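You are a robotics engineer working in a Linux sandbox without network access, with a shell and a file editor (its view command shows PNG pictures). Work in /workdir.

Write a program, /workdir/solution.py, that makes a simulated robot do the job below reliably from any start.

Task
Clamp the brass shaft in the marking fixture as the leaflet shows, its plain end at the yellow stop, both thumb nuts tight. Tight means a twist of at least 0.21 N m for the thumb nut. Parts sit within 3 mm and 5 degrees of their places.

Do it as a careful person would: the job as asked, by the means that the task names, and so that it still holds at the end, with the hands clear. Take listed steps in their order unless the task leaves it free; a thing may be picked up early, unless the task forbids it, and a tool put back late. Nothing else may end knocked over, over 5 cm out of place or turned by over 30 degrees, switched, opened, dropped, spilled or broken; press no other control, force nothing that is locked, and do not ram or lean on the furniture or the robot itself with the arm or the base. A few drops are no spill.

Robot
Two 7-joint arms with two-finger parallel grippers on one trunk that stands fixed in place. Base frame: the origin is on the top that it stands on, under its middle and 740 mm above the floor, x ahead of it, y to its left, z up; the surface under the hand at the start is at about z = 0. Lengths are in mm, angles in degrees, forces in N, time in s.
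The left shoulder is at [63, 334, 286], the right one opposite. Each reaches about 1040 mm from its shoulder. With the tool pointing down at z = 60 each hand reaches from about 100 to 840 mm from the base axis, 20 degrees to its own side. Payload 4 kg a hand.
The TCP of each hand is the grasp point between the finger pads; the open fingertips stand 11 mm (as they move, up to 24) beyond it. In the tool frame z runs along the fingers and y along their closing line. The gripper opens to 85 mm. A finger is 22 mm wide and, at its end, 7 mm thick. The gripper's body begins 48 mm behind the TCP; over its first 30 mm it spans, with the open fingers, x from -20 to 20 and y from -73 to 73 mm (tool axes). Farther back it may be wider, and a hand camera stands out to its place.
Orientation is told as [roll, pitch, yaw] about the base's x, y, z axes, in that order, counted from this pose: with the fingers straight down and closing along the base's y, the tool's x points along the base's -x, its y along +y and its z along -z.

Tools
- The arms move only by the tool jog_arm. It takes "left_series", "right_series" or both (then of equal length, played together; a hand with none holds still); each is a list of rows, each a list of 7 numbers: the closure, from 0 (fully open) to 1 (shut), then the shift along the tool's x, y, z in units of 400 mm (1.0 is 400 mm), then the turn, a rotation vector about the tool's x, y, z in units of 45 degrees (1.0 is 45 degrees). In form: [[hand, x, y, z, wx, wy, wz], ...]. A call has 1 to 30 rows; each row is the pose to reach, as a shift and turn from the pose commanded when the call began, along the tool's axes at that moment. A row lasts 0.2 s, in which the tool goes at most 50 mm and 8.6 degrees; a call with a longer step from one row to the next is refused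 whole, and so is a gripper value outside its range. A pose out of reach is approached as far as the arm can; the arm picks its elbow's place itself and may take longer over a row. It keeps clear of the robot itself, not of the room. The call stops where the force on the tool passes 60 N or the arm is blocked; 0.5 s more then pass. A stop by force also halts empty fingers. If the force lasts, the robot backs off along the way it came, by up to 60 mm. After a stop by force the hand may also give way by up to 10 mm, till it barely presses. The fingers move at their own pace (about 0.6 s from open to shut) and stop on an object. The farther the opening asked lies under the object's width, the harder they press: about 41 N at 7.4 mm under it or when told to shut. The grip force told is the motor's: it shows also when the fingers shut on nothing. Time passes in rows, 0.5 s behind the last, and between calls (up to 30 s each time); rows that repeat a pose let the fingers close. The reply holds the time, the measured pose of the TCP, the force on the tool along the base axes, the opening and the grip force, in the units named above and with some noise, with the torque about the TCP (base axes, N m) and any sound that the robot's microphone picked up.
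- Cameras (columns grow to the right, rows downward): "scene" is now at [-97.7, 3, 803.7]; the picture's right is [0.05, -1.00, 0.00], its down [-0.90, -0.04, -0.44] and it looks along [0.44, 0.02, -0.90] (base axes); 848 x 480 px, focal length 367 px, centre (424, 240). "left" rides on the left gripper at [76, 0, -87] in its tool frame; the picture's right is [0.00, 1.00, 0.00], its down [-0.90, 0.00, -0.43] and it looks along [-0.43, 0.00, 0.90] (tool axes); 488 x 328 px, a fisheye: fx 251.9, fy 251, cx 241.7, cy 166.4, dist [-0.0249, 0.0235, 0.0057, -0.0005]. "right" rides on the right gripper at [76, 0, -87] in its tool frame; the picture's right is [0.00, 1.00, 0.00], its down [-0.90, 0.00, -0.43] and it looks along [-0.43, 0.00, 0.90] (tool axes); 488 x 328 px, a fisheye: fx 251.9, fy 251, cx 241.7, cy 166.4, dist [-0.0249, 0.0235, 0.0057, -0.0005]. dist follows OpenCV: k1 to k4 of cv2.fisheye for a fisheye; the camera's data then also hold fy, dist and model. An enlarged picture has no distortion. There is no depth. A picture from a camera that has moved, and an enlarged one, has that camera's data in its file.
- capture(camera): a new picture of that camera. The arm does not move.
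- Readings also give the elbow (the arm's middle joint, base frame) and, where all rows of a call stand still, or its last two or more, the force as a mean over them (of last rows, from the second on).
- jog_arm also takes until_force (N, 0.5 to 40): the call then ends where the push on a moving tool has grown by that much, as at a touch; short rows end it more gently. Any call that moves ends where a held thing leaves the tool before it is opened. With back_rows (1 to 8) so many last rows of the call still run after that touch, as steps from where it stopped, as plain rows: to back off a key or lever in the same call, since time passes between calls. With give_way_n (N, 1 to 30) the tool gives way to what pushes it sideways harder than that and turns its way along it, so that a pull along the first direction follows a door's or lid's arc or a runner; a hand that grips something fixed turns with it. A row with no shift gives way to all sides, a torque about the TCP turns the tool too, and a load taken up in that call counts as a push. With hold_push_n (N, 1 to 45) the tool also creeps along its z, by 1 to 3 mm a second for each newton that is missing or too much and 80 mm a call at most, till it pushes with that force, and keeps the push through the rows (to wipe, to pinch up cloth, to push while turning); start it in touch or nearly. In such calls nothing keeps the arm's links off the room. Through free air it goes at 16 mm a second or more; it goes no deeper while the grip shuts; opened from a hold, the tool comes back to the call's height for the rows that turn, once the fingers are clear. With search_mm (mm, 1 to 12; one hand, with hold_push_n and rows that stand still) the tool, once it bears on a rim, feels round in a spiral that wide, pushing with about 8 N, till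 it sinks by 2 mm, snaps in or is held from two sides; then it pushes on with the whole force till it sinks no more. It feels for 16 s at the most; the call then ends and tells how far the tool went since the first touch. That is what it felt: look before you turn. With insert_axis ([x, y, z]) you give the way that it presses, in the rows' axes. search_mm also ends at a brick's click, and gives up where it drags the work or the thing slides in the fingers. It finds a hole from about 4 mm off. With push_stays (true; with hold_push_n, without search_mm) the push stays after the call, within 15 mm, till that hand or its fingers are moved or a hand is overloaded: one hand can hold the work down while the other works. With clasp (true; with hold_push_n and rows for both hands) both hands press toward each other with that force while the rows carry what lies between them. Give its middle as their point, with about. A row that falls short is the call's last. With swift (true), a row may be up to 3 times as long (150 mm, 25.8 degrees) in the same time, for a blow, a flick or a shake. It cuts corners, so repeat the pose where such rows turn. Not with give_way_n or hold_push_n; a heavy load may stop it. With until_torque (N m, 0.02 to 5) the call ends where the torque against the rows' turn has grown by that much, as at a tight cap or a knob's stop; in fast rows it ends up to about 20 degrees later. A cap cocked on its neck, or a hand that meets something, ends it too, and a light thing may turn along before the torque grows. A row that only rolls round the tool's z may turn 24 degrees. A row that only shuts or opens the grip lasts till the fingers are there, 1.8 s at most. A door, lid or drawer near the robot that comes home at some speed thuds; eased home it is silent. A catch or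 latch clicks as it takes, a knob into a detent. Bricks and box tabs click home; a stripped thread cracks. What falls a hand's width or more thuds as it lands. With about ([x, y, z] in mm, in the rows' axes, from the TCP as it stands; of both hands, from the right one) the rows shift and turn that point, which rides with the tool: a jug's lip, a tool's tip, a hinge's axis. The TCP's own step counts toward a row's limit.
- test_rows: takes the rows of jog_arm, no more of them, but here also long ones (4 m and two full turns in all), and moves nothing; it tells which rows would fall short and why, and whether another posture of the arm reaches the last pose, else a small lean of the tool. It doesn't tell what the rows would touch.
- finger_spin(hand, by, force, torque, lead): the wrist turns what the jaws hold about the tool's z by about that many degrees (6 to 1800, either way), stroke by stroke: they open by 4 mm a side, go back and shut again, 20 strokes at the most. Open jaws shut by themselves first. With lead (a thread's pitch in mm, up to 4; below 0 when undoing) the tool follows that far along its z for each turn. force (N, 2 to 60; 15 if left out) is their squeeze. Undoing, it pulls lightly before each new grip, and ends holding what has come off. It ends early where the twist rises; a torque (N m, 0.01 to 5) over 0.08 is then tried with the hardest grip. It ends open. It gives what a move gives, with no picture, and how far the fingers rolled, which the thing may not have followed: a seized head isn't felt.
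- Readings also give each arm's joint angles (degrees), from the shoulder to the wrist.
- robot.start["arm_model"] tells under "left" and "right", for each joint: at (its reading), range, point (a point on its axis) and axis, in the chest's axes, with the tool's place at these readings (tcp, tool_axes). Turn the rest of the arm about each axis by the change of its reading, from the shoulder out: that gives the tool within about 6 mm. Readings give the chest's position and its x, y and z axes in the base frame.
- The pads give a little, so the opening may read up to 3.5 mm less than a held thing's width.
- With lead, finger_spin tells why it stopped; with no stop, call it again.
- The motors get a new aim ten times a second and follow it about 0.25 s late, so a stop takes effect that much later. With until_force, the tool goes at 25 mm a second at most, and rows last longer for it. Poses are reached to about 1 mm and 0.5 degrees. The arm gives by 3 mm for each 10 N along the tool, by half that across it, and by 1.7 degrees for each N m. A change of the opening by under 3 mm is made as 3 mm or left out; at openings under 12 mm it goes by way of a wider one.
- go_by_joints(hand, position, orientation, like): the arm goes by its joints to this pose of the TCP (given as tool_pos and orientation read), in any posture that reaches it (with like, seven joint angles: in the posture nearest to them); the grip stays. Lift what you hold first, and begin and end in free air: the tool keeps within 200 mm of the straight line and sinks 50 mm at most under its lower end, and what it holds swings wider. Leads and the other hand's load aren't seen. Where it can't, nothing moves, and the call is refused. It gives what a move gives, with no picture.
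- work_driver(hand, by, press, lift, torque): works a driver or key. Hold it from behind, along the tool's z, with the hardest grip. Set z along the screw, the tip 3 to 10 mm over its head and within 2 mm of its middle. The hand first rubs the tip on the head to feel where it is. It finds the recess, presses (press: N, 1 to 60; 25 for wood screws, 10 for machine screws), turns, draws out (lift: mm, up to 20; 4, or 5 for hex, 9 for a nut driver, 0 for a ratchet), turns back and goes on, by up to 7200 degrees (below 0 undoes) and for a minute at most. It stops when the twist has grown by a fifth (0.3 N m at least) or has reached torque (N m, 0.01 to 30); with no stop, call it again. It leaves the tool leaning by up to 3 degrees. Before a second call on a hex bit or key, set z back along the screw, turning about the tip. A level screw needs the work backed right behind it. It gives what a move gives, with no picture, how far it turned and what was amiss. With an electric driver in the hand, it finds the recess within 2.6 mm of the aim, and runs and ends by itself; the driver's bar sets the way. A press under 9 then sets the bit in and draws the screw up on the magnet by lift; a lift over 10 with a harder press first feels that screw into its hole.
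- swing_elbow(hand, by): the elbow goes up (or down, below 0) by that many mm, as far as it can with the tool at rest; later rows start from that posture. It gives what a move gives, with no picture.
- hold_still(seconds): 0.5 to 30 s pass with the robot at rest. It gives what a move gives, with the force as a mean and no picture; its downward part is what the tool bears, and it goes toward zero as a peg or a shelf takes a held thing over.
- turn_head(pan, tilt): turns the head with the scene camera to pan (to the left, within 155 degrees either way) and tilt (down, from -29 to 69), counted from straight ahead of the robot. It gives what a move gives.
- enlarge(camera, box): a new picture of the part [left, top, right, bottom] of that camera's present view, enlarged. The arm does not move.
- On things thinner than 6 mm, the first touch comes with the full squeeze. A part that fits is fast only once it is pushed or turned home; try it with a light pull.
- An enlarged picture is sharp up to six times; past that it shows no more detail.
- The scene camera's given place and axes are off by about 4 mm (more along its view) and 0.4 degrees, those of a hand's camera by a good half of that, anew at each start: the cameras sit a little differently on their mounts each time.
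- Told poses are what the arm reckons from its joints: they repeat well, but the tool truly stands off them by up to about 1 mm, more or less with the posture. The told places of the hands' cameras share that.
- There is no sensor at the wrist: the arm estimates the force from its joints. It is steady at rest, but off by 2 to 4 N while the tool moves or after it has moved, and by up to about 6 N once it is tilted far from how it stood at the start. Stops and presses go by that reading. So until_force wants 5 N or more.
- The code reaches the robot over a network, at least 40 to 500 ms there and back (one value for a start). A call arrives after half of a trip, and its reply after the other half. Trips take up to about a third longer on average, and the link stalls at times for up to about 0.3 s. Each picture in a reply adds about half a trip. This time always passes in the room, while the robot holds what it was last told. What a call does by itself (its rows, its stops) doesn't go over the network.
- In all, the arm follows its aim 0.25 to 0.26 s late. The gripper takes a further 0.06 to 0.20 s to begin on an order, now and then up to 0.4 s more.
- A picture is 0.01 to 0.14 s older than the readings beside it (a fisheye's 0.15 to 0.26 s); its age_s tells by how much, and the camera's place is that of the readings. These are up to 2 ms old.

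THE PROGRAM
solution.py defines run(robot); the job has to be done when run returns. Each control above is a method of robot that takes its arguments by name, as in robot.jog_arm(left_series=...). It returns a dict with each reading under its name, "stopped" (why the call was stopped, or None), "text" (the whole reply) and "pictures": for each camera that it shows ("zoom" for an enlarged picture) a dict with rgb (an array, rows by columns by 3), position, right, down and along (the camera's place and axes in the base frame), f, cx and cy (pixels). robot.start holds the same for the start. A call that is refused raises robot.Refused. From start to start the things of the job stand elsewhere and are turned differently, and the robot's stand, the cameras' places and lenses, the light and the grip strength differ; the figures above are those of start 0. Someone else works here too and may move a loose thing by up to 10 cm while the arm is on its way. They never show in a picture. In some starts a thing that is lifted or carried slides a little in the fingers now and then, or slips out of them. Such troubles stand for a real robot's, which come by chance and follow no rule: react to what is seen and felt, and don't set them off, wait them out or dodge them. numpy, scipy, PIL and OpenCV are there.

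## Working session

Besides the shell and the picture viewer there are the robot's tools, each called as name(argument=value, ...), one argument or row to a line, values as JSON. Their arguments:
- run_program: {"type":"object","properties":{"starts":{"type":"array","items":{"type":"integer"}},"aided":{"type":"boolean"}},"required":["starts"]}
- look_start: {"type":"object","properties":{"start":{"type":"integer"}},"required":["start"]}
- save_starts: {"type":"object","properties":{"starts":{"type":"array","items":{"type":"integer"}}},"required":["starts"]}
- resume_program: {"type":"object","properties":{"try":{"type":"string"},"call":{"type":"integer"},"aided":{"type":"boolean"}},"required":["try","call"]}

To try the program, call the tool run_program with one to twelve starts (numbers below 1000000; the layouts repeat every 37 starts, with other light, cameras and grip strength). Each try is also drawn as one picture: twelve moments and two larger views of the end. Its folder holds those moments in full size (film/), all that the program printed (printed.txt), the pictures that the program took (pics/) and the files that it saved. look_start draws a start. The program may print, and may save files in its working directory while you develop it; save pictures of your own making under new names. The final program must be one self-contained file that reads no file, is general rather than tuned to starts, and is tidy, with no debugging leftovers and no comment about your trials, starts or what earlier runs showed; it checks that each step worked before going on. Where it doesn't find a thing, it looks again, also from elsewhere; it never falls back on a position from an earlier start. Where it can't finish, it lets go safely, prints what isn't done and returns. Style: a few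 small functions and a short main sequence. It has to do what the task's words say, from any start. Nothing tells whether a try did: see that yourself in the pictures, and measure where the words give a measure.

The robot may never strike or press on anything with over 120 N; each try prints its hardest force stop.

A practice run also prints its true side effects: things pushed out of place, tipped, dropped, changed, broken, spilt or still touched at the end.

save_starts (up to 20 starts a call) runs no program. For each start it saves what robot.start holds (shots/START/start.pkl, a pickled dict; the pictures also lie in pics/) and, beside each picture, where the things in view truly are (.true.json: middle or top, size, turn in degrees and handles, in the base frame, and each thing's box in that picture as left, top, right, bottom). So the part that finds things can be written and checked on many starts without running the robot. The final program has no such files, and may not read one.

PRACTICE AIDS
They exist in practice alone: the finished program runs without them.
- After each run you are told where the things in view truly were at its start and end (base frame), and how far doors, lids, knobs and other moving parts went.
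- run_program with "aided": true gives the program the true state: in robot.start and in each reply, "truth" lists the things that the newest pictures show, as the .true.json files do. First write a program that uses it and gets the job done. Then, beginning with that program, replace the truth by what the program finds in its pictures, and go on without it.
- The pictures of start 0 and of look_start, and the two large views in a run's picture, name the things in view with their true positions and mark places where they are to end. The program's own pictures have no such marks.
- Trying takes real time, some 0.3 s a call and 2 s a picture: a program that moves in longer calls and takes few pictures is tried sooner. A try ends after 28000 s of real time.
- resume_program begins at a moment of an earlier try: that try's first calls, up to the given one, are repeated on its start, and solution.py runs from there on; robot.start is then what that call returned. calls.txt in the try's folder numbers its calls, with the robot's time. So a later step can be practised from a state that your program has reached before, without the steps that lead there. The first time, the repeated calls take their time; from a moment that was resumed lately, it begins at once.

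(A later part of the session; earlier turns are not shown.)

```bash
cd /workdir; cat src/e_hand.py src/f_arm.py src/g_bench.py
```

```text
# ---------------------------------------------------------------- the robot's shape

WRIST = 310         # from the TCP back to the wrist joint
CAMERA = frame([76, 0, -87], [-0.903, 0, -0.429], [-0.429, 0, 0.903])      # in the tool frame
TRUNK = Shape(20).rod([0, 0, 0], [0, 0, 65], 53).box([-40, -29, 0], [74, 29, 122]).solid(
    [(x + dx, y, z) for x, z in ((5, 122), (-70, 480)) for dx in (-30, 18) for y in (-20, 20)])
STAND = Shape(20).rod([0, 0, 0], [0, 0, 345], 53).box([-64, -42, 0], [0, 42, 85])


def fingertip(opening):
    """How far the fingertips stand beyond the TCP."""
    return np.sqrt(57.15 ** 2 - (opening / 2 - 4.7) ** 2) - 32.5


@functools.cache
def fingers(opening):
    shape, y, z = Shape(), opening / 2, fingertip(opening)
    for s in (-1, 1):
        shape.box([-11, s * y, z - 37.5], [11, s * (y + 7), z])
        shape.box([-7.5, s * (y + 7), z - 42], [7.5, s * (y + 13.5), z - 7])
    return shape


def pad_shape(opening):
    """The two finger pads, exactly enough to gauge a camera on them."""
    shape, y, z = Shape(1), opening / 2 + 0.1, fingertip(opening)
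    corner = [(6 + 5 * np.cos(a), z - 5 + 5 * np.sin(a)) for a in np.radians(range(0, 91, 15))]
    for s in (-1, 1):
        shape.prism([(-11, z - 37.5), (11, z - 37.5)] + corner + [(-x, h) for x, h in corner[::-1]], sorted((s * y, s * (y + 6.6))), 0)
        shape.edge(steps([11, s * (y + 1.6), z - 37.5], [11, s * (y + 1.6), z - 5], 1), Z, X, X, 0)
        shape.box([-13, s * (y + 1.6), z - 60], [9, s * (y + 14), z - 20])
    return shape


@functools.cache
def palm(opening):
    """The hand from the fingers' joints up to the wrist."""
    shape, y, z = Shape(gap=20), opening / 2, fingertip(opening)
    knuckle = (y + 24, z - 53)
    links = [((y + 8, z - 45), knuckle, 14), (knuckle, (62, -72 - opening / 4), 14), ((y + 7, z - 60), (12.7, -80), 19)]
    for s, (a, b, half) in itertools.product((-1, 1), links):
        shape.solid([(x, s * (p[0] + dy), p[1] + dz) for p in (a, b) for x in (-half, half)
                     for dy, dz in ((-7.5, 0), (7.5, 0), (0, -7.5), (0, 7.5))])
    shape.solid([(x, s * dy, dz) for x in (-19, 19) for s in (-1, 1) for dy, dz in ((20, -48), (42, -84), (38, -104))])
    shape.solid([(x, dy, dz) for dy in (-13, 13) for x, dz in ((64, -95), (87, -85), (98, -107), (75, -118), (38, -126))])
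    shape.box([-54, -13, -122], [-30, 13, -84]).box([33, -46, -171], [79, 46, -137])
    return shape.rod([0, 0, -200], [0, 0, -102], 38)


@functools.cache
def hand(shut, wide):
    """The hand's convex pieces as it moves between two openings, and how much to thicken each for safety."""
    pieces = np.concatenate([fingers(shut).pieces[:, :12], fingers(wide).pieces[:, :12]], axis=1)
    wrist = Shape(50).rod([0, 0, -WRIST - 45], [0, 0, -200], 46)
    pieces = np.vstack([pieces, palm(wide).pieces, wrist.pieces])
    return pieces, np.r_[np.zeros(4), np.full(6, 1.0), np.full(len(pieces) - 10, 4.0)]


def beads(capsules, count=7):
    """Capsules as rows of balls: x, y, z, radius."""
    return np.vstack([np.column_stack([np.linspace(a, b, count), np.full(count, r)]) for a, b, r in capsules])


def gap_between(balls, others):
    return (dist(balls[:, None, :3], others[:, :3]) - balls[:, None, 3] - others[:, 3]).min()


# ---------------------------------------------------------------- the arms

PITCH, TORQUE = 1.25, 0.3       # the nuts' thread, and their twist in N m with a margin over the 0.21 asked for


class Trouble(Exception):
    """A step did not go as planned."""


def stride(A, B):
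    return max(dist(A[:3, 3], B[:3, 3]) / 44, turns(A, B) / 7.5)


def line(A, B, step=44.0):
    """Poses from A (left out) straight to B, each a row's length at most from the one before."""
    turn, count = turn_of(inv(A) @ B), int(max(stride(A, B), dist(A[:3, 3], B[:3, 3]) / step)) + 1
    return [pose((B[:3, 3] - A[:3, 3]) * t) @ A @ pose(turn=turn * t) for t in np.arange(1, count + 1) / count]


class Linkage:
    """The model of one arm. Angles and poses may come in stacks."""

    def __init__(self, model, chest):
        self.zero, self.range = np.array(model["at"]), np.array(model["range"])
        self.points, self.axes = np.array(model["point"]) + chest, unit(np.array(model["axis"]))
        self.tool = frame(model["tcp"] + chest, *np.array(model["tool_axes"])[1:])
        self.foot = self.points[0] * [1, 1, 0]

    def chain(self, q):
        """The tool's pose and the joints' points and axes at these angles."""
        turns = Rotation.from_rotvec((self.axes * (q - self.zero)[..., None]).reshape(-1, 3), degrees=True)
        T, points, axes = np.tile(np.eye(4), (*q.shape[:-1], 1, 1)), [], []
        for turn, point, axis in zip(np.moveaxis(turns.as_matrix().reshape(*q.shape, 3, 3), -3, 0), self.points, self.axes):
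            points.append(T[..., :3, :3] @ point + T[..., :3, 3])
            axes.append(T[..., :3, :3] @ axis)
            T[..., :3, :3] = T[..., :3, :3] @ turn
            T[..., :3, 3] = points[-1] - T[..., :3, :3] @ point
        return T @ self.tool, np.stack(points, axis=-2), np.stack(axes, axis=-2)

    def toward(self, q, goal, lift=0.0):
        """One least step of the joints to the goal, raising the elbow a little if asked; and the miss before it."""
        T, points, axes = self.chain(q)
        Jt = np.concatenate([np.cross(axes, T[..., None, :3, 3] - points) / 300, axes], axis=-1)
        J = Jt.swapaxes(-1, -2)
        turn = Rotation.from_matrix(goal[..., :3, :3] @ T[..., :3, :3].swapaxes(-1, -2)).as_rotvec()
        miss = np.concatenate([(goal - T)[..., :3, 3] / 300, turn], axis=-1)[..., None]
        up = lift * np.cross(axes, points[..., 3:4, :] - points)[..., 2:] / 300 * (np.arange(7) < 3)[:, None]
        change = (up + Jt @ np.linalg.solve(J @ Jt + 1e-4 * np.eye(6), miss - J @ up))[..., 0]
        return q + np.degrees(change) / np.maximum(1, np.abs(change).max(axis=-1, keepdims=True) / 0.7), dist(miss[..., 0], 0) * 300

    def spare(self, q):
        """How far the angles are from the nearest limit, in shares of the least that a planned pose must have."""
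        room = np.minimum(q - self.range[:, 0], self.range[:, 1] - q) / [10, 10, 10, 2, 10, 6, 15]
        return np.minimum(room.min(axis=-1), (q[..., 3] - 8) / 28)

    def posture(self, T):
        """The angles, elbow up, at which the tool has this pose, and their spare (0 if it is out of reach)."""
        x, y, _ = np.moveaxis(T[..., :3, 3] - WRIST * T[..., :3, 2] - self.foot, -1, 0)
        bearing, heading = np.degrees(np.arctan2(y, x)), np.degrees(np.arctan2(T[..., 0, 1], -T[..., 1, 1]))
        q = np.tile([0, 25, 0, 95, 0, 60, 0.0], (*T.shape[:-2], 1))
        q[..., 0], q[..., 6] = bearing * self.axes[0, 2], ((heading - bearing + 180) % 360 - 180) * self.axes[6, 2]
        for lift in [0] * 3 + [0.5] * 4 + [0] * 2:
            q, miss = self.toward(q, T, lift)
        return q, self.spare(q) * (miss < 1.5)

    def track(self, q, path):
        """The postures in which the arm would follow the path, or None if it can't."""
        postures = []
        for goal in path:
            for _ in range(3):
                q, miss = self.toward(q, goal)
            if miss > 3 or self.spare(q * [0, 1, 0, 1, 1, 1, 1]) < 0.25:
                return None
            postures.append(q)
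        return postures

    def polar(self, T, q):
        """A tool pose as the wrist's radius and bearing from the stand, the TCP's height, a lean (two angles) and a roll."""
        x, y, _ = apply(T, -WRIST * Z) - self.foot
        bearing = np.degrees(np.arctan2(y, x))
        T = pose(turn=-bearing * Z) @ T
        lean = unit(np.cross(-Z, T[:3, 2])) * angle(-Z, T[:3, 2])
        across = pose(turn=-lean) @ T[:, 0]
        roll = np.degrees(np.arctan2(across[1], across[0]))
        return np.array([np.hypot(x, y), bearing, T[2, 3], *lean[:2], roll + 360 * round((q[6] * self.axes[6, 2] - roll) / 360)])

    def from_polar(self, c):
        T = pose(self.foot, c[1] * Z) @ pose(c[0] * X, [c[3], c[4], 0]) @ pose(turn=c[5] * Z) @ pose(-WRIST * Z, 180 * X)
        return raised(T, c[2] - T[2, 3])

    def arc(self, a, b):
        """Poses from one polar pose (left out) round the stand to another."""
        rough = [self.from_polar(c) for c in np.linspace(a, b, 7)]
        count = int(6.2 * max(map(stride, rough, rough[1:]))) + 1
        return [self.from_polar(c) for c in np.linspace(a, b, count + 1)[1:]]

    def limbs(self, q):
        """Balls that fill the upper arm, the forearm and the hand."""
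        T, p, _ = self.chain(q)
        return beads([(p[1], p[3], 52), (p[3], p[5], 48), (p[5], apply(T, [0, 0, -110]), 44), (apply(T, [70, 0, -120]), T[:3, 3], 40)])


class Arm(Linkage):
    """One arm with its latest readings and its plain moves."""

    def __init__(self, robot, side):
        super().__init__(robot.start["arm_model"][side], np.array(robot.start["chest position"]))
        self.robot, self.side, self.opening, self.mount = robot, side, 85, np.eye(4)
        self.parking = self.from_polar([250, 66 * np.sign(self.foot[1]), 330, 0, 0, 0])
        self.parked = self.limbs(self.posture(self.parking)[0])
        self.parked = np.vstack([self.parked, self.parked - [0, 0, 110, 0]])       # the other arm needs room to rise, too
        self.note(robot.start)

    def note(self, reply):
        self.T, self.angles = pose(reply[self.side + "_tool_pos"]), list(reply[self.side + "_orientation"])
        self.T[:3, :3] = Rotation.from_euler("xyz", self.angles, degrees=True).as_matrix() * [-1, 1, -1]
        self.q, self.width = np.array(reply[self.side + "_joint angles"]), reply[self.side + "_grip_width"]
        self.force = np.array(reply[self.side + "_ft_force"])
        return reply

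    def in_the_way(self):
        """The arm's shapes with their poses, as they hide things from a camera."""
        p, opening = self.chain(self.q)[1], round(self.width)
        limbs = Shape(100).rod(p[1], p[3], 62).rod(p[3], p[5], 55)
        return [(STAND, pose(self.foot)), (limbs, np.eye(4)), (palm(opening), self.T), (fingers(opening), self.T)]

    def picture(self, point, radius):
        """An enlarged picture of what lies within the radius of the point."""
        lens, way = self.robot.start["pictures"][self.side], apply(inv(self.T @ CAMERA), point)
        middle = [lens["cx"], lens["cy"]] + lens["f"] * unit(way[:2]) * np.radians(angle(way, Z))
        side = int(np.clip(2 * lens["f"] * np.arctan2(radius, dist(way, 0)), 82, 300))
        low = np.clip(middle - side / 2, 0, np.array(np.shape(lens["rgb"])[1::-1]) - side).astype(int)
        return self.robot.enlarge(camera=self.side, box=[*low.tolist(), *(low + side).tolist()])["pictures"]["zoom"]

    def jog(self, path, **options):
        """Follows the poses, one a row; gives why it was stopped, or None."""
        for part in (path[i:i + 30] for i in range(0, len(path), 30)):
            shifts = [inv(self.T) @ T for T in part]
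            rows = [[1 - self.opening / 85, *(D[:3, 3] / 400).tolist(), *(turn_of(D) / 45).tolist()] for D in shifts]
            reply = self.note(self.robot.jog_arm(**{self.side + "_series": rows}, **options))
            if reply["stopped"]:
                return reply["stopped"]
        return None

    def go(self, path):
        stopped = self.jog(path)
        if stopped or stride(self.T, path[-1]) > 0.3:
            raise Trouble(f"the {self.side} arm did not arrive ({stopped})")

    def settle(self, goal):
        """Goes straight to the goal and takes out what error is left."""
        for _ in range(4):
            if dist(goal[:2, 3], self.T[:2, 3]) > 0.3 or stride(self.T, goal) > 0.07:
                self.go(line(self.T, goal))

    def touch(self, way, step):
        """Goes this way, in steps of this length, until it touches something; gives how far it fell short."""
        goal = pose(way) @ self.T
        self.jog(line(self.T, goal, step), until_force=6)
        return (goal - self.T)[:3, 3] @ unit(way)

    def lower(self, height, step=2.0):
        return self.touch(Z * (height - self.T[2, 3]), step)

    def feel(self):
        """Feels round for the hole on whose rim the held thing bears, and pushes it in."""
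        self.jog([self.T] * 2, hold_push_n=8, search_mm=4, insert_axis=(-self.T[2, :3]).tolist())

    def lift(self, by, step=15.0):
        self.go(line(self.T, raised(self.T, by), step))

    def set_opening(self, opening):
        if opening != self.opening:
            self.opening = opening
            self.jog([self.T])

    def spin(self, by):
        """Turns a nut, stroke by stroke, by this angle at the most; gives why it stopped."""
        reply = self.note(self.robot.finger_spin(hand=self.side, by=by, lead=PITCH * np.sign(by).item(), torque=TORQUE if by > 0 else 3 * TORQUE))
        self.opening = round(self.width)
        return reply["stopped"] or ""

    def rest(self):
        self.note(self.robot.hold_still(seconds=0.5))

    def raise_elbow(self):
        """Brings the elbow back over the line from shoulder to wrist, from which long moves make it stray."""
        best, spare = self.posture(self.T)
        if not spare or self.chain(best)[1][3, 2] - self.chain(self.q)[1][3, 2] > 8:
            self.note(self.robot.swing_elbow(hand=self.side, by=400))
        if spare and abs(best[1]) < 15 and abs(self.q[2] - best[2]) > 25:
            self.note(self.robot.go_by_joints(hand=self.side, position=self.T[:3, 3].tolist(), orientation=self.angles, like=best.tolist()))


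# ---------------------------------------------------------------- the bench as it is known

WAYS = np.vstack([Z] + [[np.cos(up) * np.cos(a), np.cos(up) * np.sin(a), np.sin(up)]
                        for up, gap in zip(np.radians(range(0, 90, 15)), (5, 15, 15, 15, 30, 30)) for a in np.radians(range(0, 360, gap))])
TABLE = Shape().box([-3000, -3000, -30], [3000, 3000, -PLATE_HEIGHT])
TOPS = 4.0          # a gap over a top is as good as one this many times as wide beside a thing


class Room:
    """Things as they bar the way from above: each reaches down to the table."""

    def __init__(self, things):
        normals = [shape.solids[0][:, :3] @ T[:3, :3].T for shape, T in things if shape in (PLATE, LEAFLET)]
        ways = np.vstack([WAYS] + normals)
        self.ways = np.float32(ways[ways[:, 2] > -0.001].T)
        self.ways[:, 0] *= TOPS
        self.far = np.vstack([(np.float32(apply(T, shape.pieces)) @ self.ways).max(axis=1) for shape, T in things])

    def gaps(self, pieces, pads=0.0, shifts=np.zeros((1, 3))):
        """The least gap between the things and these convex pieces, thickened by pads, for each of the shifts."""
        near = (np.float32(pieces) @ self.ways).min(axis=1) - np.float32(np.outer(pads, dist(self.ways.T, 0)))
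        apart = (near[:, None] - self.far).reshape(-1, near.shape[1])
        moved = np.float32(shifts) @ self.ways
        apart = apart[(apart + moved.min(axis=0)).max(axis=1) < 20]
        return (apart + moved[:, None]).max(axis=2, initial=-1e3).min(axis=1, initial=20)


class Part:
    """A part as it was last seen, and in which picture; seat is its place in the fixture once it is there."""

    def __init__(self, kind, T, score, view=None):
        self.kind, self.T, self.score, self.view, self.seat = kind, T, score, view, None

    @property
    def middle(self):
        return apply(self.T, self.kind.shape.middle)

    @property
    def thing(self):
        return self.kind.shape, self.T

    @property
    def seen_closely(self):
        return dist(self.view.T[:3, 3], self.middle) < 280

    def behind(self, other):
        """Whether the other part, of a like colour, would have hidden this one in its picture."""
        if self.kind.colour != other.kind.colour and {self.kind.colour, other.kind.colour} != {"grey", "black"}:
            return False
        return other.kind.shape.hides(apply(inv(other.T), [self.middle]), apply(inv(other.T), self.view.T[:3, 3]), -1.0)[0]

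    def under(self, other, T=None):
        """Whether the other part is in the way of lifting this one, or of lowering it to the pose T."""
        return Room([other.thing]).gaps(apply(self.T if T is None else T, self.kind.shape.pieces), -3.0)[0] < 0


class Bench:
    """Where the plate, the leaflet and the parts are."""

    def __init__(self, view):
        self.plate, self.mat = find_plate(view), find_mat(view)
        self.leaflet = find_leaflet(view, self.plate, self.mat)
        self.parts = []

    def things(self, but=()):
        return [(TRUNK, np.eye(4)), (LEAFLET, self.leaflet), (PLATE, self.plate), (TRAYS, self.plate)] + [
            part.thing for part in self.parts if part not in but]

    def loose(self):
        return [part for part in self.parts if part.seat is None]

    def ground(self, places):
        """The height of the plate, a tray or the mat at these places."""
        at = apply(inv(self.plate), places)[..., None, :2]
        inside = ((at > FLOORS[:, 0, :2]) & (at < FLOORS[:, 1, :2])).all(axis=-1)
        return self.plate[2, 3] + np.where(inside, FLOORS[:, 1, 2], -PLATE_HEIGHT).max(axis=-1)

    def rested(self, view, kind, T):
        """The pose level in a seat or on the ground, if the picture, which tells little of depth, bears that out as well."""
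        R = kind.levelled(T, 300)
        corners, sight = apply(R, kind.shape.pieces), R[:3, 3] - view.T[:3, 3]
        gaps = [(R - seat)[2, 3] for seat in self.plate @ kind.seats if kind.misfit(R, seat) < 2.5]
        gap = gaps[0] if gaps else (corners[..., 2] - self.ground(corners)).min()
        R = fit([view], kind.shape, pose(-sight * gap / sight[2]) @ R, [2, 2, 0.3, 0.05, 0.05, 3], (2, 1, 0.5))
        if gap < 3.5 and kind in (WASHER, NUT) or abs(gap) < 7 and agreement(view, kind.shape, R) > agreement(view, kind.shape, T) - 0.07:
            return R
        return kind.levelled(T, 100)

    def lacking(self):
        """The kinds of which not all parts have been seen clearly."""
        return [kind for kind in KINDS if sum(p.kind is kind and (p.score >= SURE or p.seat is not None) for p in self.parts) < len(kind.seats)]

    def follow_plate(self, view, doubt=6):
        """Takes the plate's pose from a close picture, since the arm's own error changes with its posture."""
        view.things = view.robot + [part.thing for part in self.parts]
        plate = fit([view], PLATE, slid(view, PLATE, self.plate, doubt), [2, 2, 1, 0.1, 0.1, 1], (2, 2, 1, 1, 0.5, 0.5))
        if agreement(view, PLATE, plate) < 0.42:
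            return False
        self.plate = frame(plate[:3, 3], plate[:3, 1], Z)
        for part in self.parts:
            if part.seat is not None:
                part.T = self.plate @ part.seat
        return True

    def fixed(self):
        return self.things(but=self.parts)[:3] + [part.thing for part in self.parts if part.seat is not None]

    def filled(self, seat):
        return any(part.seat is seat for part in self.parts)

    def review(self, view, part):
        """Takes the part's pose and score from this picture, if it shows the part well enough."""
        kind, shape = part.kind, part.kind.shape
        share = view.share(shape, part.T)
        if share > 0.6 and view.grain(part.middle) < max(0.7, part.view.grain(part.middle)):
            fits = [fit([view], shape, part.T @ flip, [5, 5, 5, 4, 4, 10], (5, 4, 3, 2, 1, 1, 0.5)) for flip in kind.flips]
            T = max(fits, key=lambda T: belief(view, kind, T))
            if part.score and dist(view.T[:2, 3], part.view.T[:2, 3]) < 30 and dist(apply(T, shape.middle), part.middle) < 6:
                T = fit([view, part.view], shape, T, [3, 3, 3, 3, 3, 5], (2, 1, 0.5, 0.5))
            score = belief(view, kind, T)
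            if score > LIKELY or share > 0.85:
                part.T, part.score, part.view = self.rested(view, kind, T), score, view

    def spot(self, view, kinds):
        """Checks the known parts against the picture, searches it for parts of these kinds and keeps the likeliest."""
        view.things = view.robot + self.fixed()
        for colour, z, low, high in (("black", 4, (0, 94), (66, 121)), ("grey", 18, (25, 38), (50, 62))):
            pixels = np.argwhere(view.colours[colour])          # the plate's flanges and printed rings look like parts
            at = np.abs(apply(inv(self.plate), view.on_level(pixels[:, ::-1], z)))[:, :2]
            view.colours[colour][tuple(pixels[((at >= low) & (at < high)).all(axis=1)].T)] = 0.5

        def wanted(places):
            return on_mat(self.mat, places, 10) & (dist(places, view.T[:3, 3]) < 1.4 * view.f)
        guesses = [Part(kind, self.plate @ seat, 0, view) for kind in kinds for seat in kind.seats if not self.filled(seat)]
        for part in self.loose() + guesses:
            self.review(view, part)
        found = [Part(kind, self.rested(view, kind, T), score - 0.02, view) for kind in kinds if not all(map(self.filled, kind.seats))
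                 for score, T in search(view, kind, self.ground, wanted) if score > LIKELY]
        parts, self.parts = self.parts + found + [part for part in guesses if part.score > SURE], []
        for part in sorted(parts, key=lambda p: (p.seat is None, -p.score)):
            spare = sum(p.kind is part.kind for p in self.parts) >= len(part.kind.seats)
            double = any(part.behind(other) or other.behind(part) for other in self.loose())
            if part.seat is not None or part.score > LIKELY and not spare and not double:
                self.parts.append(part)
        for part in self.loose():
            for seat in part.kind.seats:
                if part.seen_closely and part.kind is not NUT and not self.filled(seat) and part.kind.misfit(part.T, self.plate @ seat) < 0.8:
                    part.seat, part.T = seat, self.plate @ seat
```

```bash
cd /workdir; cat src/h_plan.py src/i_look.py
```

```text
# ---------------------------------------------------------------- planning a move

Grip = collections.namedtuple("Grip", "width T shifts costs")       # hand poses of one attitude, in the part's frame
Move = collections.namedtuple("Move", "cost arm part width start grasp goal seat")
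TOO_HARD = 11.5     # a cost


@functools.cache
def grips(kind):
    """All ways to take a part of this kind; they cost less the more the pads cover and the nearer to its middle."""
    found = []
    for axis, width, low, high in kind.faces:
        patch = np.array(list(itertools.product(*(steps(a, b, dist(low, high) / 16) for a, b in zip(low, high)))))
        centre, fine = patch.mean(axis=0), dist(low, high) / 10
        for side, a in itertools.product((1, -1) if kind.alike else (1,), np.arange(0, 360, 7.5)):
            T = frame(centre, side * axis, apply(pose(turn=axis * a), X if axis is Z else -Z))
            x, _, z = apply(inv(T), patch).T
            across = np.arange(0, x.max() + 8, 1 if kind is VEE and axis is X else 3)
            dx, dz = (g.reshape(-1, 1) for g in np.meshgrid(np.r_[across, -across[1:]], np.arange(z.min() + 2, z.max() + 9, min(fine, 3))))
            inset = np.minimum(11 - np.abs(x - dx), np.minimum(dz - z, z - dz + 37.5))
            cover = np.clip(inset / 5, 0, 1)
            good = inset.max(axis=1) > 2.5
            off = dist(cover[good] @ patch / cover[good].sum(axis=1, keepdims=True), centre)
            shifts = dx[good] * T[:3, 0] + (dz[good] - fingertip(width)) * T[:3, 2]
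            found.append(Grip(width, T, shifts, off / 20 + np.abs(dx[good, 0]) / 30 - 0.8 * np.log(cover[good].sum(axis=1) / min(len(patch), 120))))
    return found


def square(kind):
    """The grips that have the hand's axis on the part's own, so that a roll of the wrist spins it."""
    grip = next(grip for grip in grips(kind) if grip.T[2, 2] < -0.999)
    centred = dist(grip.shifts[:, :2], 0) < 0.1
    return [grip._replace(shifts=grip.shifts[centred], costs=grip.costs[centred])]


class Planner:
    """Chooses the arm, the grip and the place for the next move. After a failure, whim varies its choice."""

    def __init__(self, bench, arms):
        self.bench, self.arms, self.whim = bench, arms, np.zeros((3, 3))

    def room(self, but=()):
        return Room([(TABLE, self.bench.plate)] + [(STAND, pose(arm.foot)) for arm in self.arms] + self.bench.things(but))

    def ease(self, arm, tools, margin=1.0):
        """For each tool pose, a cost that grows as it leans or nears the arm's limits, and the arm's angles there."""
        lean, cant = np.degrees(np.arccos(np.clip(-tools[..., 2, 2], -1, 1))), np.degrees(np.arcsin(np.clip(np.abs(tools[..., 2, 1]), 0, 1)))
        cost, q, fair = np.full(lean.shape, np.inf), np.zeros((*lean.shape, 7)), (lean < 63) & (cant < 31)
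        if fair.any():
            q[fair], spare = arm.posture(tools[fair])
            whim = 1 + np.sin(np.sum(tools[fair][:, :3, :3] * self.whim, axis=(1, 2))) + (self.whim[0, 0] * arm.foot[1] > 0)
            cost[fair] = np.where(spare > margin, 0.8 / np.clip(spare, 0.5, 4) + (q[fair][:, 6] / 220) ** 2 + whim * self.whim.any(), np.inf)
        return cost + (lean / 42) ** 2 + (cant / 12) ** 2, q

    def limbs_clear(self, arm, q, room, margin=15):
        balls = arm.limbs(q)
        other = next(other for other in self.arms if other is not arm)
        return gap_between(balls, other.parked) > margin and room.gaps(balls[7:15, None, :3], balls[7:15, 3] + 5 + margin / 2)[0] > 0

    def route(self, arm, goal, held):
        """A clear path to the goal: straight up, round the stand and straight down."""
        room, (pieces, pads) = self.room([held.part] if held else ()), hand(arm.opening, arm.opening)
        if held:
            load = apply(inv(held.grasp), held.part.kind.shape.pieces)
            pieces, pads = np.vstack([pieces, load]), np.r_[pads, np.zeros(len(load))]
        ends = (arm.T, arm.q), (goal, arm.posture(goal)[0])
        a, b = (arm.polar(*end) for end in ends)

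        def margin(*tools):
            return min(10, *(dist(T[:2, 3], end[:2, 3]) / 6 - 1 for T in tools for end in (arm.T, goal)))
        upright = [arm.polar(frame(T[:3, 3], T[:3, 1], -Z), q) for T, q in ends]
        for vias, height in itertools.product([[], upright] + [[[r, c[1], 0, 0, 0, c[5]] for c in (a, b)] for r in (340, 270)],
                                              (0, 120, 160, 210, 270, 330)):
            stops = [a, *(np.r_[c[:2], max(c[2], height, min(a[2], b[2])), c[3:]] for c in (a, *vias, b)), b]
            legs = [arm.arc(*two) for two in itertools.pairwise(stops)]
            path, across = sum(legs, []), slice(len(legs[0]) - 1, 1 - len(legs[-1]) or None)
            if all(room.gaps(np.hstack([apply(A, pieces), apply(B, pieces)]) - 6 * Z, pads + margin(A, B))[0] > 0
                   for A, B in itertools.pairwise(path[across])):
                postures = arm.track(arm.q, path)
                if postures and all(self.limbs_clear(arm, q, room, -5) for q in postures[across]):
                    return path
        raise Trouble(f"the {arm.side} arm found no clear path")

    def viewpoints(self, arms, point, away):
        """Arms with clear poses, easy ones first and each unlike those before, whose cameras face the point from this far."""
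        room, (pieces, pads) = self.room(), hand(85, 85)
        tools = np.array([pose(point, Z * a) @ pose(turn=Y * (180 + lean)) @ pose(-apply(CAMERA, Z * away))
                          for a in range(0, 360, 15) for lean in range(-45, 46, 15)])
        costs, q = map(np.array, zip(*(self.ease(arm, tools) for arm in arms)))
        while np.isfinite(costs).any():
            i, k = np.unravel_index(costs.argmin(), costs.shape)
            costs[i, k] = np.inf
            if room.gaps(apply(tools[k], pieces), pads + 15)[0] > 0 and self.limbs_clear(arms[i], q[i, k], room):
                yield arms[i], tools[k]
                costs += 4 * np.exp(-(turns(tools, tools[k]) / 70) ** 2)

    def opening(self, move, T):
        """How far the fingers may open round the part at this pose."""
        room = self.room([move.part])
        for opening in (move.width + 16, move.width + 10, move.width + 6):
            pieces, pads = hand(move.width, opening)
            gaps = room.gaps(apply(T @ move.grasp, pieces), pads)[0]
            if gaps > 3:
                break
        return opening

    def holds(self, arm, room, grip, poses, ease, q, limit, margin):
        """For each of the grip's shifts, the least cost of holding the part at one of the poses, and that pose's number."""
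        table = np.full((len(poses), len(grip.shifts)), np.inf)
        for i in np.argsort(ease)[:24]:
            if ease[i] < limit and self.limbs_clear(arm, q[i], room):
                pieces, pads = hand(grip.width, grip.width + 6)
                gaps = room.gaps(apply(poses[i] @ grip.T, pieces), pads, grip.shifts @ poses[i, :3, :3].T)
                table[i] = ease[i] + np.where(gaps > 2.6 * margin - 2, 2 / np.maximum(gaps, 0.6), np.inf)
        return table.min(axis=0), table.argmin(axis=0)

    def best(self, part, goals, extra, choice, arms, room, starts):
        """The cheapest move of the part from one of the starts (none if it is in the hand) to one of the goals, or None."""
        options, attitudes, margin = [], np.array([grip.T for grip in choice])[:, None], 1.0 if len(starts) else 0.5
        for arm in arms:
            take, at_start = self.ease(arm, starts @ attitudes)
            take += np.minimum(turns(starts @ attitudes, arm.T) / 60, 0.4) + min(dist(part.middle[:2], arm.T[:2, 3]) / 80, 0.8)
            usable = np.flatnonzero(np.isfinite(take.min(axis=1)) if len(starts) else [True])
            put, at_goal = self.ease(arm, goals @ attitudes[usable], margin)
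            put += np.minimum(turns(goals @ attitudes[usable], arm.T) / 30, 1.5) * (not len(starts))
            for i, ease, q in zip(usable, put + extra, at_goal):
                ends = [(goals, ease, q), (starts, take[i], at_start[i])][:1 + bool(len(starts))]
                options.append((choice[i].costs.min() + sum(end[1].min() for end in ends), arm, choice[i], ends))
        move, limit = None, TOO_HARD
        for bound, arm, grip, ends in sorted(options, key=lambda option: option[0]):
            if bound < limit:
                costs, which = zip(*(self.holds(arm, room, grip, *end, end[1].min() + limit - bound, margin) for end in ends))
                total = grip.costs + sum(costs)
                if total.min() < limit:
                    k, limit = total.argmin(), total.min()
                    move = Move(limit, arm, part, grip.width, ends[-1][0][which[-1][k]], pose(grip.shifts[k]) @ grip.T, goals[which[0][k]], None)
        return move

    def to_seat(self, part, seat, but=(), held=None):
        """The best move of the part to the seat; held is the move by which it came into the hand, if it is there."""
        kind, goal = part.kind, self.bench.plate @ pose(part.kind.offset) @ seat
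        if any(part.under(other, T) for other in self.bench.parts if other is not part and other not in but
               for T in [goal] + [part.T] * (held is None) if other.seat is None or T is not goal):
            return None
        move = self.best(part, kind.twins(goal), 0, *self.ways(part, held, square if kind is NUT else grips, but))
        return move and move._replace(seat=seat)

    def aside(self, part, held=None):
        """The best move of the part to a free spot on the mat, as nearly upright as can be."""
        kind = part.kind
        if held is None and any(part.under(other) for other in self.bench.parts if other is not part):
            return None
        rests = [(T, 0.07 * (kind.tilt(rest) - kind.tilt(part.T))) for rest in kind.rests
                 if round(rest[2, 2], 3) in (-1, 0, 1) for T in kind.twins(rest)[::12]]
        options = [(pose(spot + Z * self.bench.ground(spot), Z * a) @ T, cost + far)
                   for spot, far in self.spots(part) for T, cost in rests for a in range(0, 360, 30)]
        if not options:
            return None
        goals, costs = map(np.array, zip(*options))
        lying = (np.abs(goals[:, 2, 2]) < 0.5) & (kind is not SHAFT)
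        costs[lying] += self.righting(part, goals[lying])
        return self.best(part, goals, costs, *self.ways(part, held, grips))

    def righting(self, part, poses):
        """For each pose in which the part lies, how hard it then is to take with the hand leaning half way to its top."""
        room, (pieces, pads) = self.room([part]), hand(40, 56)
        tools = np.array([frame(apply(T, part.kind.shape.middle) + 30 * (Z + T[:3, 2]), side * np.cross(Z, T[:3, 2]), -Z - 1.3 * T[:3, 2])
                          for T in poses for side in (1, -1)]).reshape(-1, 4, 4)
        costs = np.min([self.ease(arm, tools)[0] for arm in self.arms], axis=0)
        costs[[room.gaps(apply(T, pieces), pads)[0] < 5 for T in tools]] = np.inf
        return np.minimum(costs.reshape(-1, 2).min(axis=1, initial=9) - 2, 3)

    def ways(self, part, held, choose, but=()):
        room = self.room([part, *but])
        if held is None:
            return choose(part.kind), self.arms, room, part.kind.twins(part.T)
        return [Grip(held.width, held.grasp, np.zeros((1, 3)), np.zeros(1))], [held.arm], room, np.zeros((0, 4, 4))

    def spots(self, part):
        """A few free places on the mat, with their costs, from which an arm can well take the part to the plate."""
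        grid = np.array(list(itertools.product(range(100, 560, 20), range(-600, 600, 20), [0])))
        middle, room = self.bench.plate[:3, 3], Room(self.bench.things([part]))
        handy = np.any([(np.abs(dist(grid, arm.foot) - 465) < 175) & (abs(dist(middle, arm.foot) - 490) < 190) for arm in self.arms], axis=0)
        grid = grid[handy & on_mat(self.bench.mat, grid, 60)]
        wide, narrow = (room.gaps(np.zeros((1, 1, 3)), part.kind.shape.size + margin, grid) > 0 for margin in (70, 30))
        costs = np.where(wide, 0, np.where(narrow, 0.7, np.inf)) + (dist(grid, middle) + dist(grid, part.T[:3, 3])) / 1000
        found = []
        while len(found) < 4 and np.isfinite(costs).any():
            found.append((grid[costs.argmin()], costs.min()))
            costs[dist(grid, found[-1][0]) < 130] = np.inf
        return found

    def next_move(self, kind, seat):
        """The move that fills the seat, or else one that makes room or brings a part into a better position for it."""
        loose = self.bench.loose()
        parts, target = [part for part in loose if part.kind is kind], (self.bench.plate @ seat)[:3, 3]
        moves = [self.to_seat(part, seat) for part in parts]
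        for part in parts * (not any(moves)):
            def away(other):
                return min(dist(other.T[:3, 3], place) for place in (target, part.T[:3, 3])) - other.kind.shape.size
            near = sorted((other for other in self.bench.parts if other is not part and other in loose and away(other) < 90), key=away)
            blocker = next((other for i, other in enumerate(near) if self.to_seat(part, seat, near[:i + 1])), None)
            moves.append(blocker and self.aside(blocker) or self.aside(part) or next(filter(None, map(self.aside, near)), None))
        if not any(moves):
            raise Trouble(f"no way was found to bring the {kind.name} to its place")
        return min(filter(None, moves), key=lambda move: move.cost)


# ---------------------------------------------------------------- moving about and looking

AREA = np.array([[-110, -740], [620, 700]])       # the part of the table that is searched


class Scout:
    """Parks the arms, finds the bench, and moves one arm at a time over it. held is the move whose part is in a hand."""

    def __init__(self, robot):
        self.robot, self.arms = robot, (Arm(robot, "left"), Arm(robot, "right"))
        self.held = self.bench = self.planner = None

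    def get_ready(self):
        for arm in self.arms:
            arm.lift(max(0, arm.parking[2, 3] - arm.T[2, 3]), 44)
            arm.raise_elbow()
        for arm in sorted(self.arms, key=lambda arm: -abs(arm.T[1, 3])):
            arm.go(arm.arc(arm.polar(arm.T, arm.q), arm.polar(arm.parking, np.zeros(7))))
            arm.raise_elbow()
            self.gauge(arm)
        self.robot.turn_head(pan=0, tilt=69)
        self.bench = Bench(self.overview())
        self.planner = Planner(self.bench, self.arms)
        self.measure_plate()
        self.survey()

    def travel(self, arm, goal):
        for other in self.arms:
            if other is not arm:
                self.park(other)
        if dist(arm.T[:2, 3], goal[:2, 3]) < 6 and turns(arm.T, goal) < 8:
            arm.go(line(arm.T, goal))
        else:
            arm.go(self.planner.route(arm, goal, self.held))
            arm.raise_elbow()

    def park(self, arm):
        if stride(arm.T, arm.parking) > 0.5:
            arm.go(self.planner.route(arm, arm.parking, None))
            arm.raise_elbow()
            arm.set_opening(85)

    def in_the_way(self):
        return [(TRUNK, np.eye(4))] + [thing for arm in self.arms for thing in arm.in_the_way()]

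    def look(self, arm, point, radius):
        arm.rest()
        return View(arm.picture(point, radius), self.in_the_way(), arm.mount)

    def inspect(self, arm, point, radius, kinds):
        """Looks at the point and brings what is known of the plate and the parts there up to date."""
        view = self.look(arm, point, radius)
        if dist(point[:2], self.bench.plate[:2, 3]) < 100:
            self.bench.follow_plate(view)
        self.bench.spot(view, kinds)

    def overview(self):
        """The whole area from the head's camera, joined from six enlarged pictures."""
        view = View(self.robot.capture(camera="scene")["pictures"]["scene"], [])
        whole = np.array(view.rgb.shape[1::-1])
        corners = np.clip(view.project(list(itertools.product(*AREA.T, [0]))), 0, whole)
        low, high = corners.min(axis=0), corners.max(axis=0)
        size = whole * ((high - low + [16, 8]) / (whole * [3, 2])).max()
        tiles = itertools.product(*map(np.linspace, low, high - size, (3, 2)))
        boxes = [np.r_[corner, corner + size].round().astype(int).tolist() for corner in tiles]
        return from_above([self.robot.enlarge(camera="scene", box=box)["pictures"]["zoom"] for box in boxes], self.in_the_way(), *AREA)

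    def gauge(self, arm):
        """Finds how the hand's camera sits on its mount, from where it shows the finger pads."""
        for opening in (70, 60, 50):
            arm.set_opening(opening)
            view, shape = View(arm.picture(arm.T[:3, 3], opening / 2 + 25), []), pad_shape(arm.width)
            T = best_fit(view, shape, arm.T, [range(-6, 7, 2)] * 2 + [[0]] * 4, [3, 3, 3, 0.1, 0.1, 0.1], (2, 1.5, 1, 0.5), arm.T)
            if agreement(view, shape, T) > 0.5:
                arm.mount = inv(view.T) @ arm.T @ inv(T) @ view.T
                return arm.set_opening(85)
        raise Trouble(f"the {arm.side} hand's camera could not be gauged")

    def measure_plate(self):
        for arm, tool in itertools.islice(self.planner.viewpoints(self.arms, self.bench.plate[:3, 3], 240), 3):
            self.travel(arm, tool)
            if self.bench.follow_plate(self.look(arm, self.bench.plate[:3, 3], 130), 14):
                return
        raise Trouble("the plate could not be made out")

    def survey(self):
        """Looks from the head, then from the parked hands, then from closer by, until every part is found."""
        for arm in self.arms:
            self.park(arm)
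        view = self.overview()
        view.T = self.bench.plate @ inv(fit([view], BOTH, self.bench.plate, [10, 10, 8, 0.4, 0.4, 1], (10, 8, 6, 4, 3, 2, 1, 1))) @ view.T
        self.bench.leaflet = find_leaflet(view, self.bench.plate, self.bench.mat)
        self.bench.spot(view, self.bench.lacking())
        for arm in self.arms:
            self.bench.spot(self.look(arm, apply(arm.T @ CAMERA, [0, -70, 400]), 220), KINDS)
        places = [(np.array([x, y, 0]), 380, 200) for y in (-500, -250, 0, 250, 500) for x in (170, 400)]
        places += [(apply(self.bench.plate @ seat, kind.shape.middle), 200, 90) for kind in self.bench.lacking()[:1] for seat in kind.seats]
        for _ in range(2 * len(places)):
            doubtful = [p.middle for p in self.bench.loose() if not p.seen_closely
                        and (p.score < SURE or any(p.kind.misfit(p.T, self.bench.plate @ seat) < 3 for seat in p.kind.seats))]
            if not doubtful and not (self.bench.lacking() and places):
                break
            point, away, radius = (doubtful[0], 230, 80) if doubtful else places.pop()
            for arm, tool in itertools.islice(self.planner.viewpoints(self.arms, point, away), 1):
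                self.travel(arm, tool)
                self.inspect(arm, point, radius, self.bench.lacking())
```

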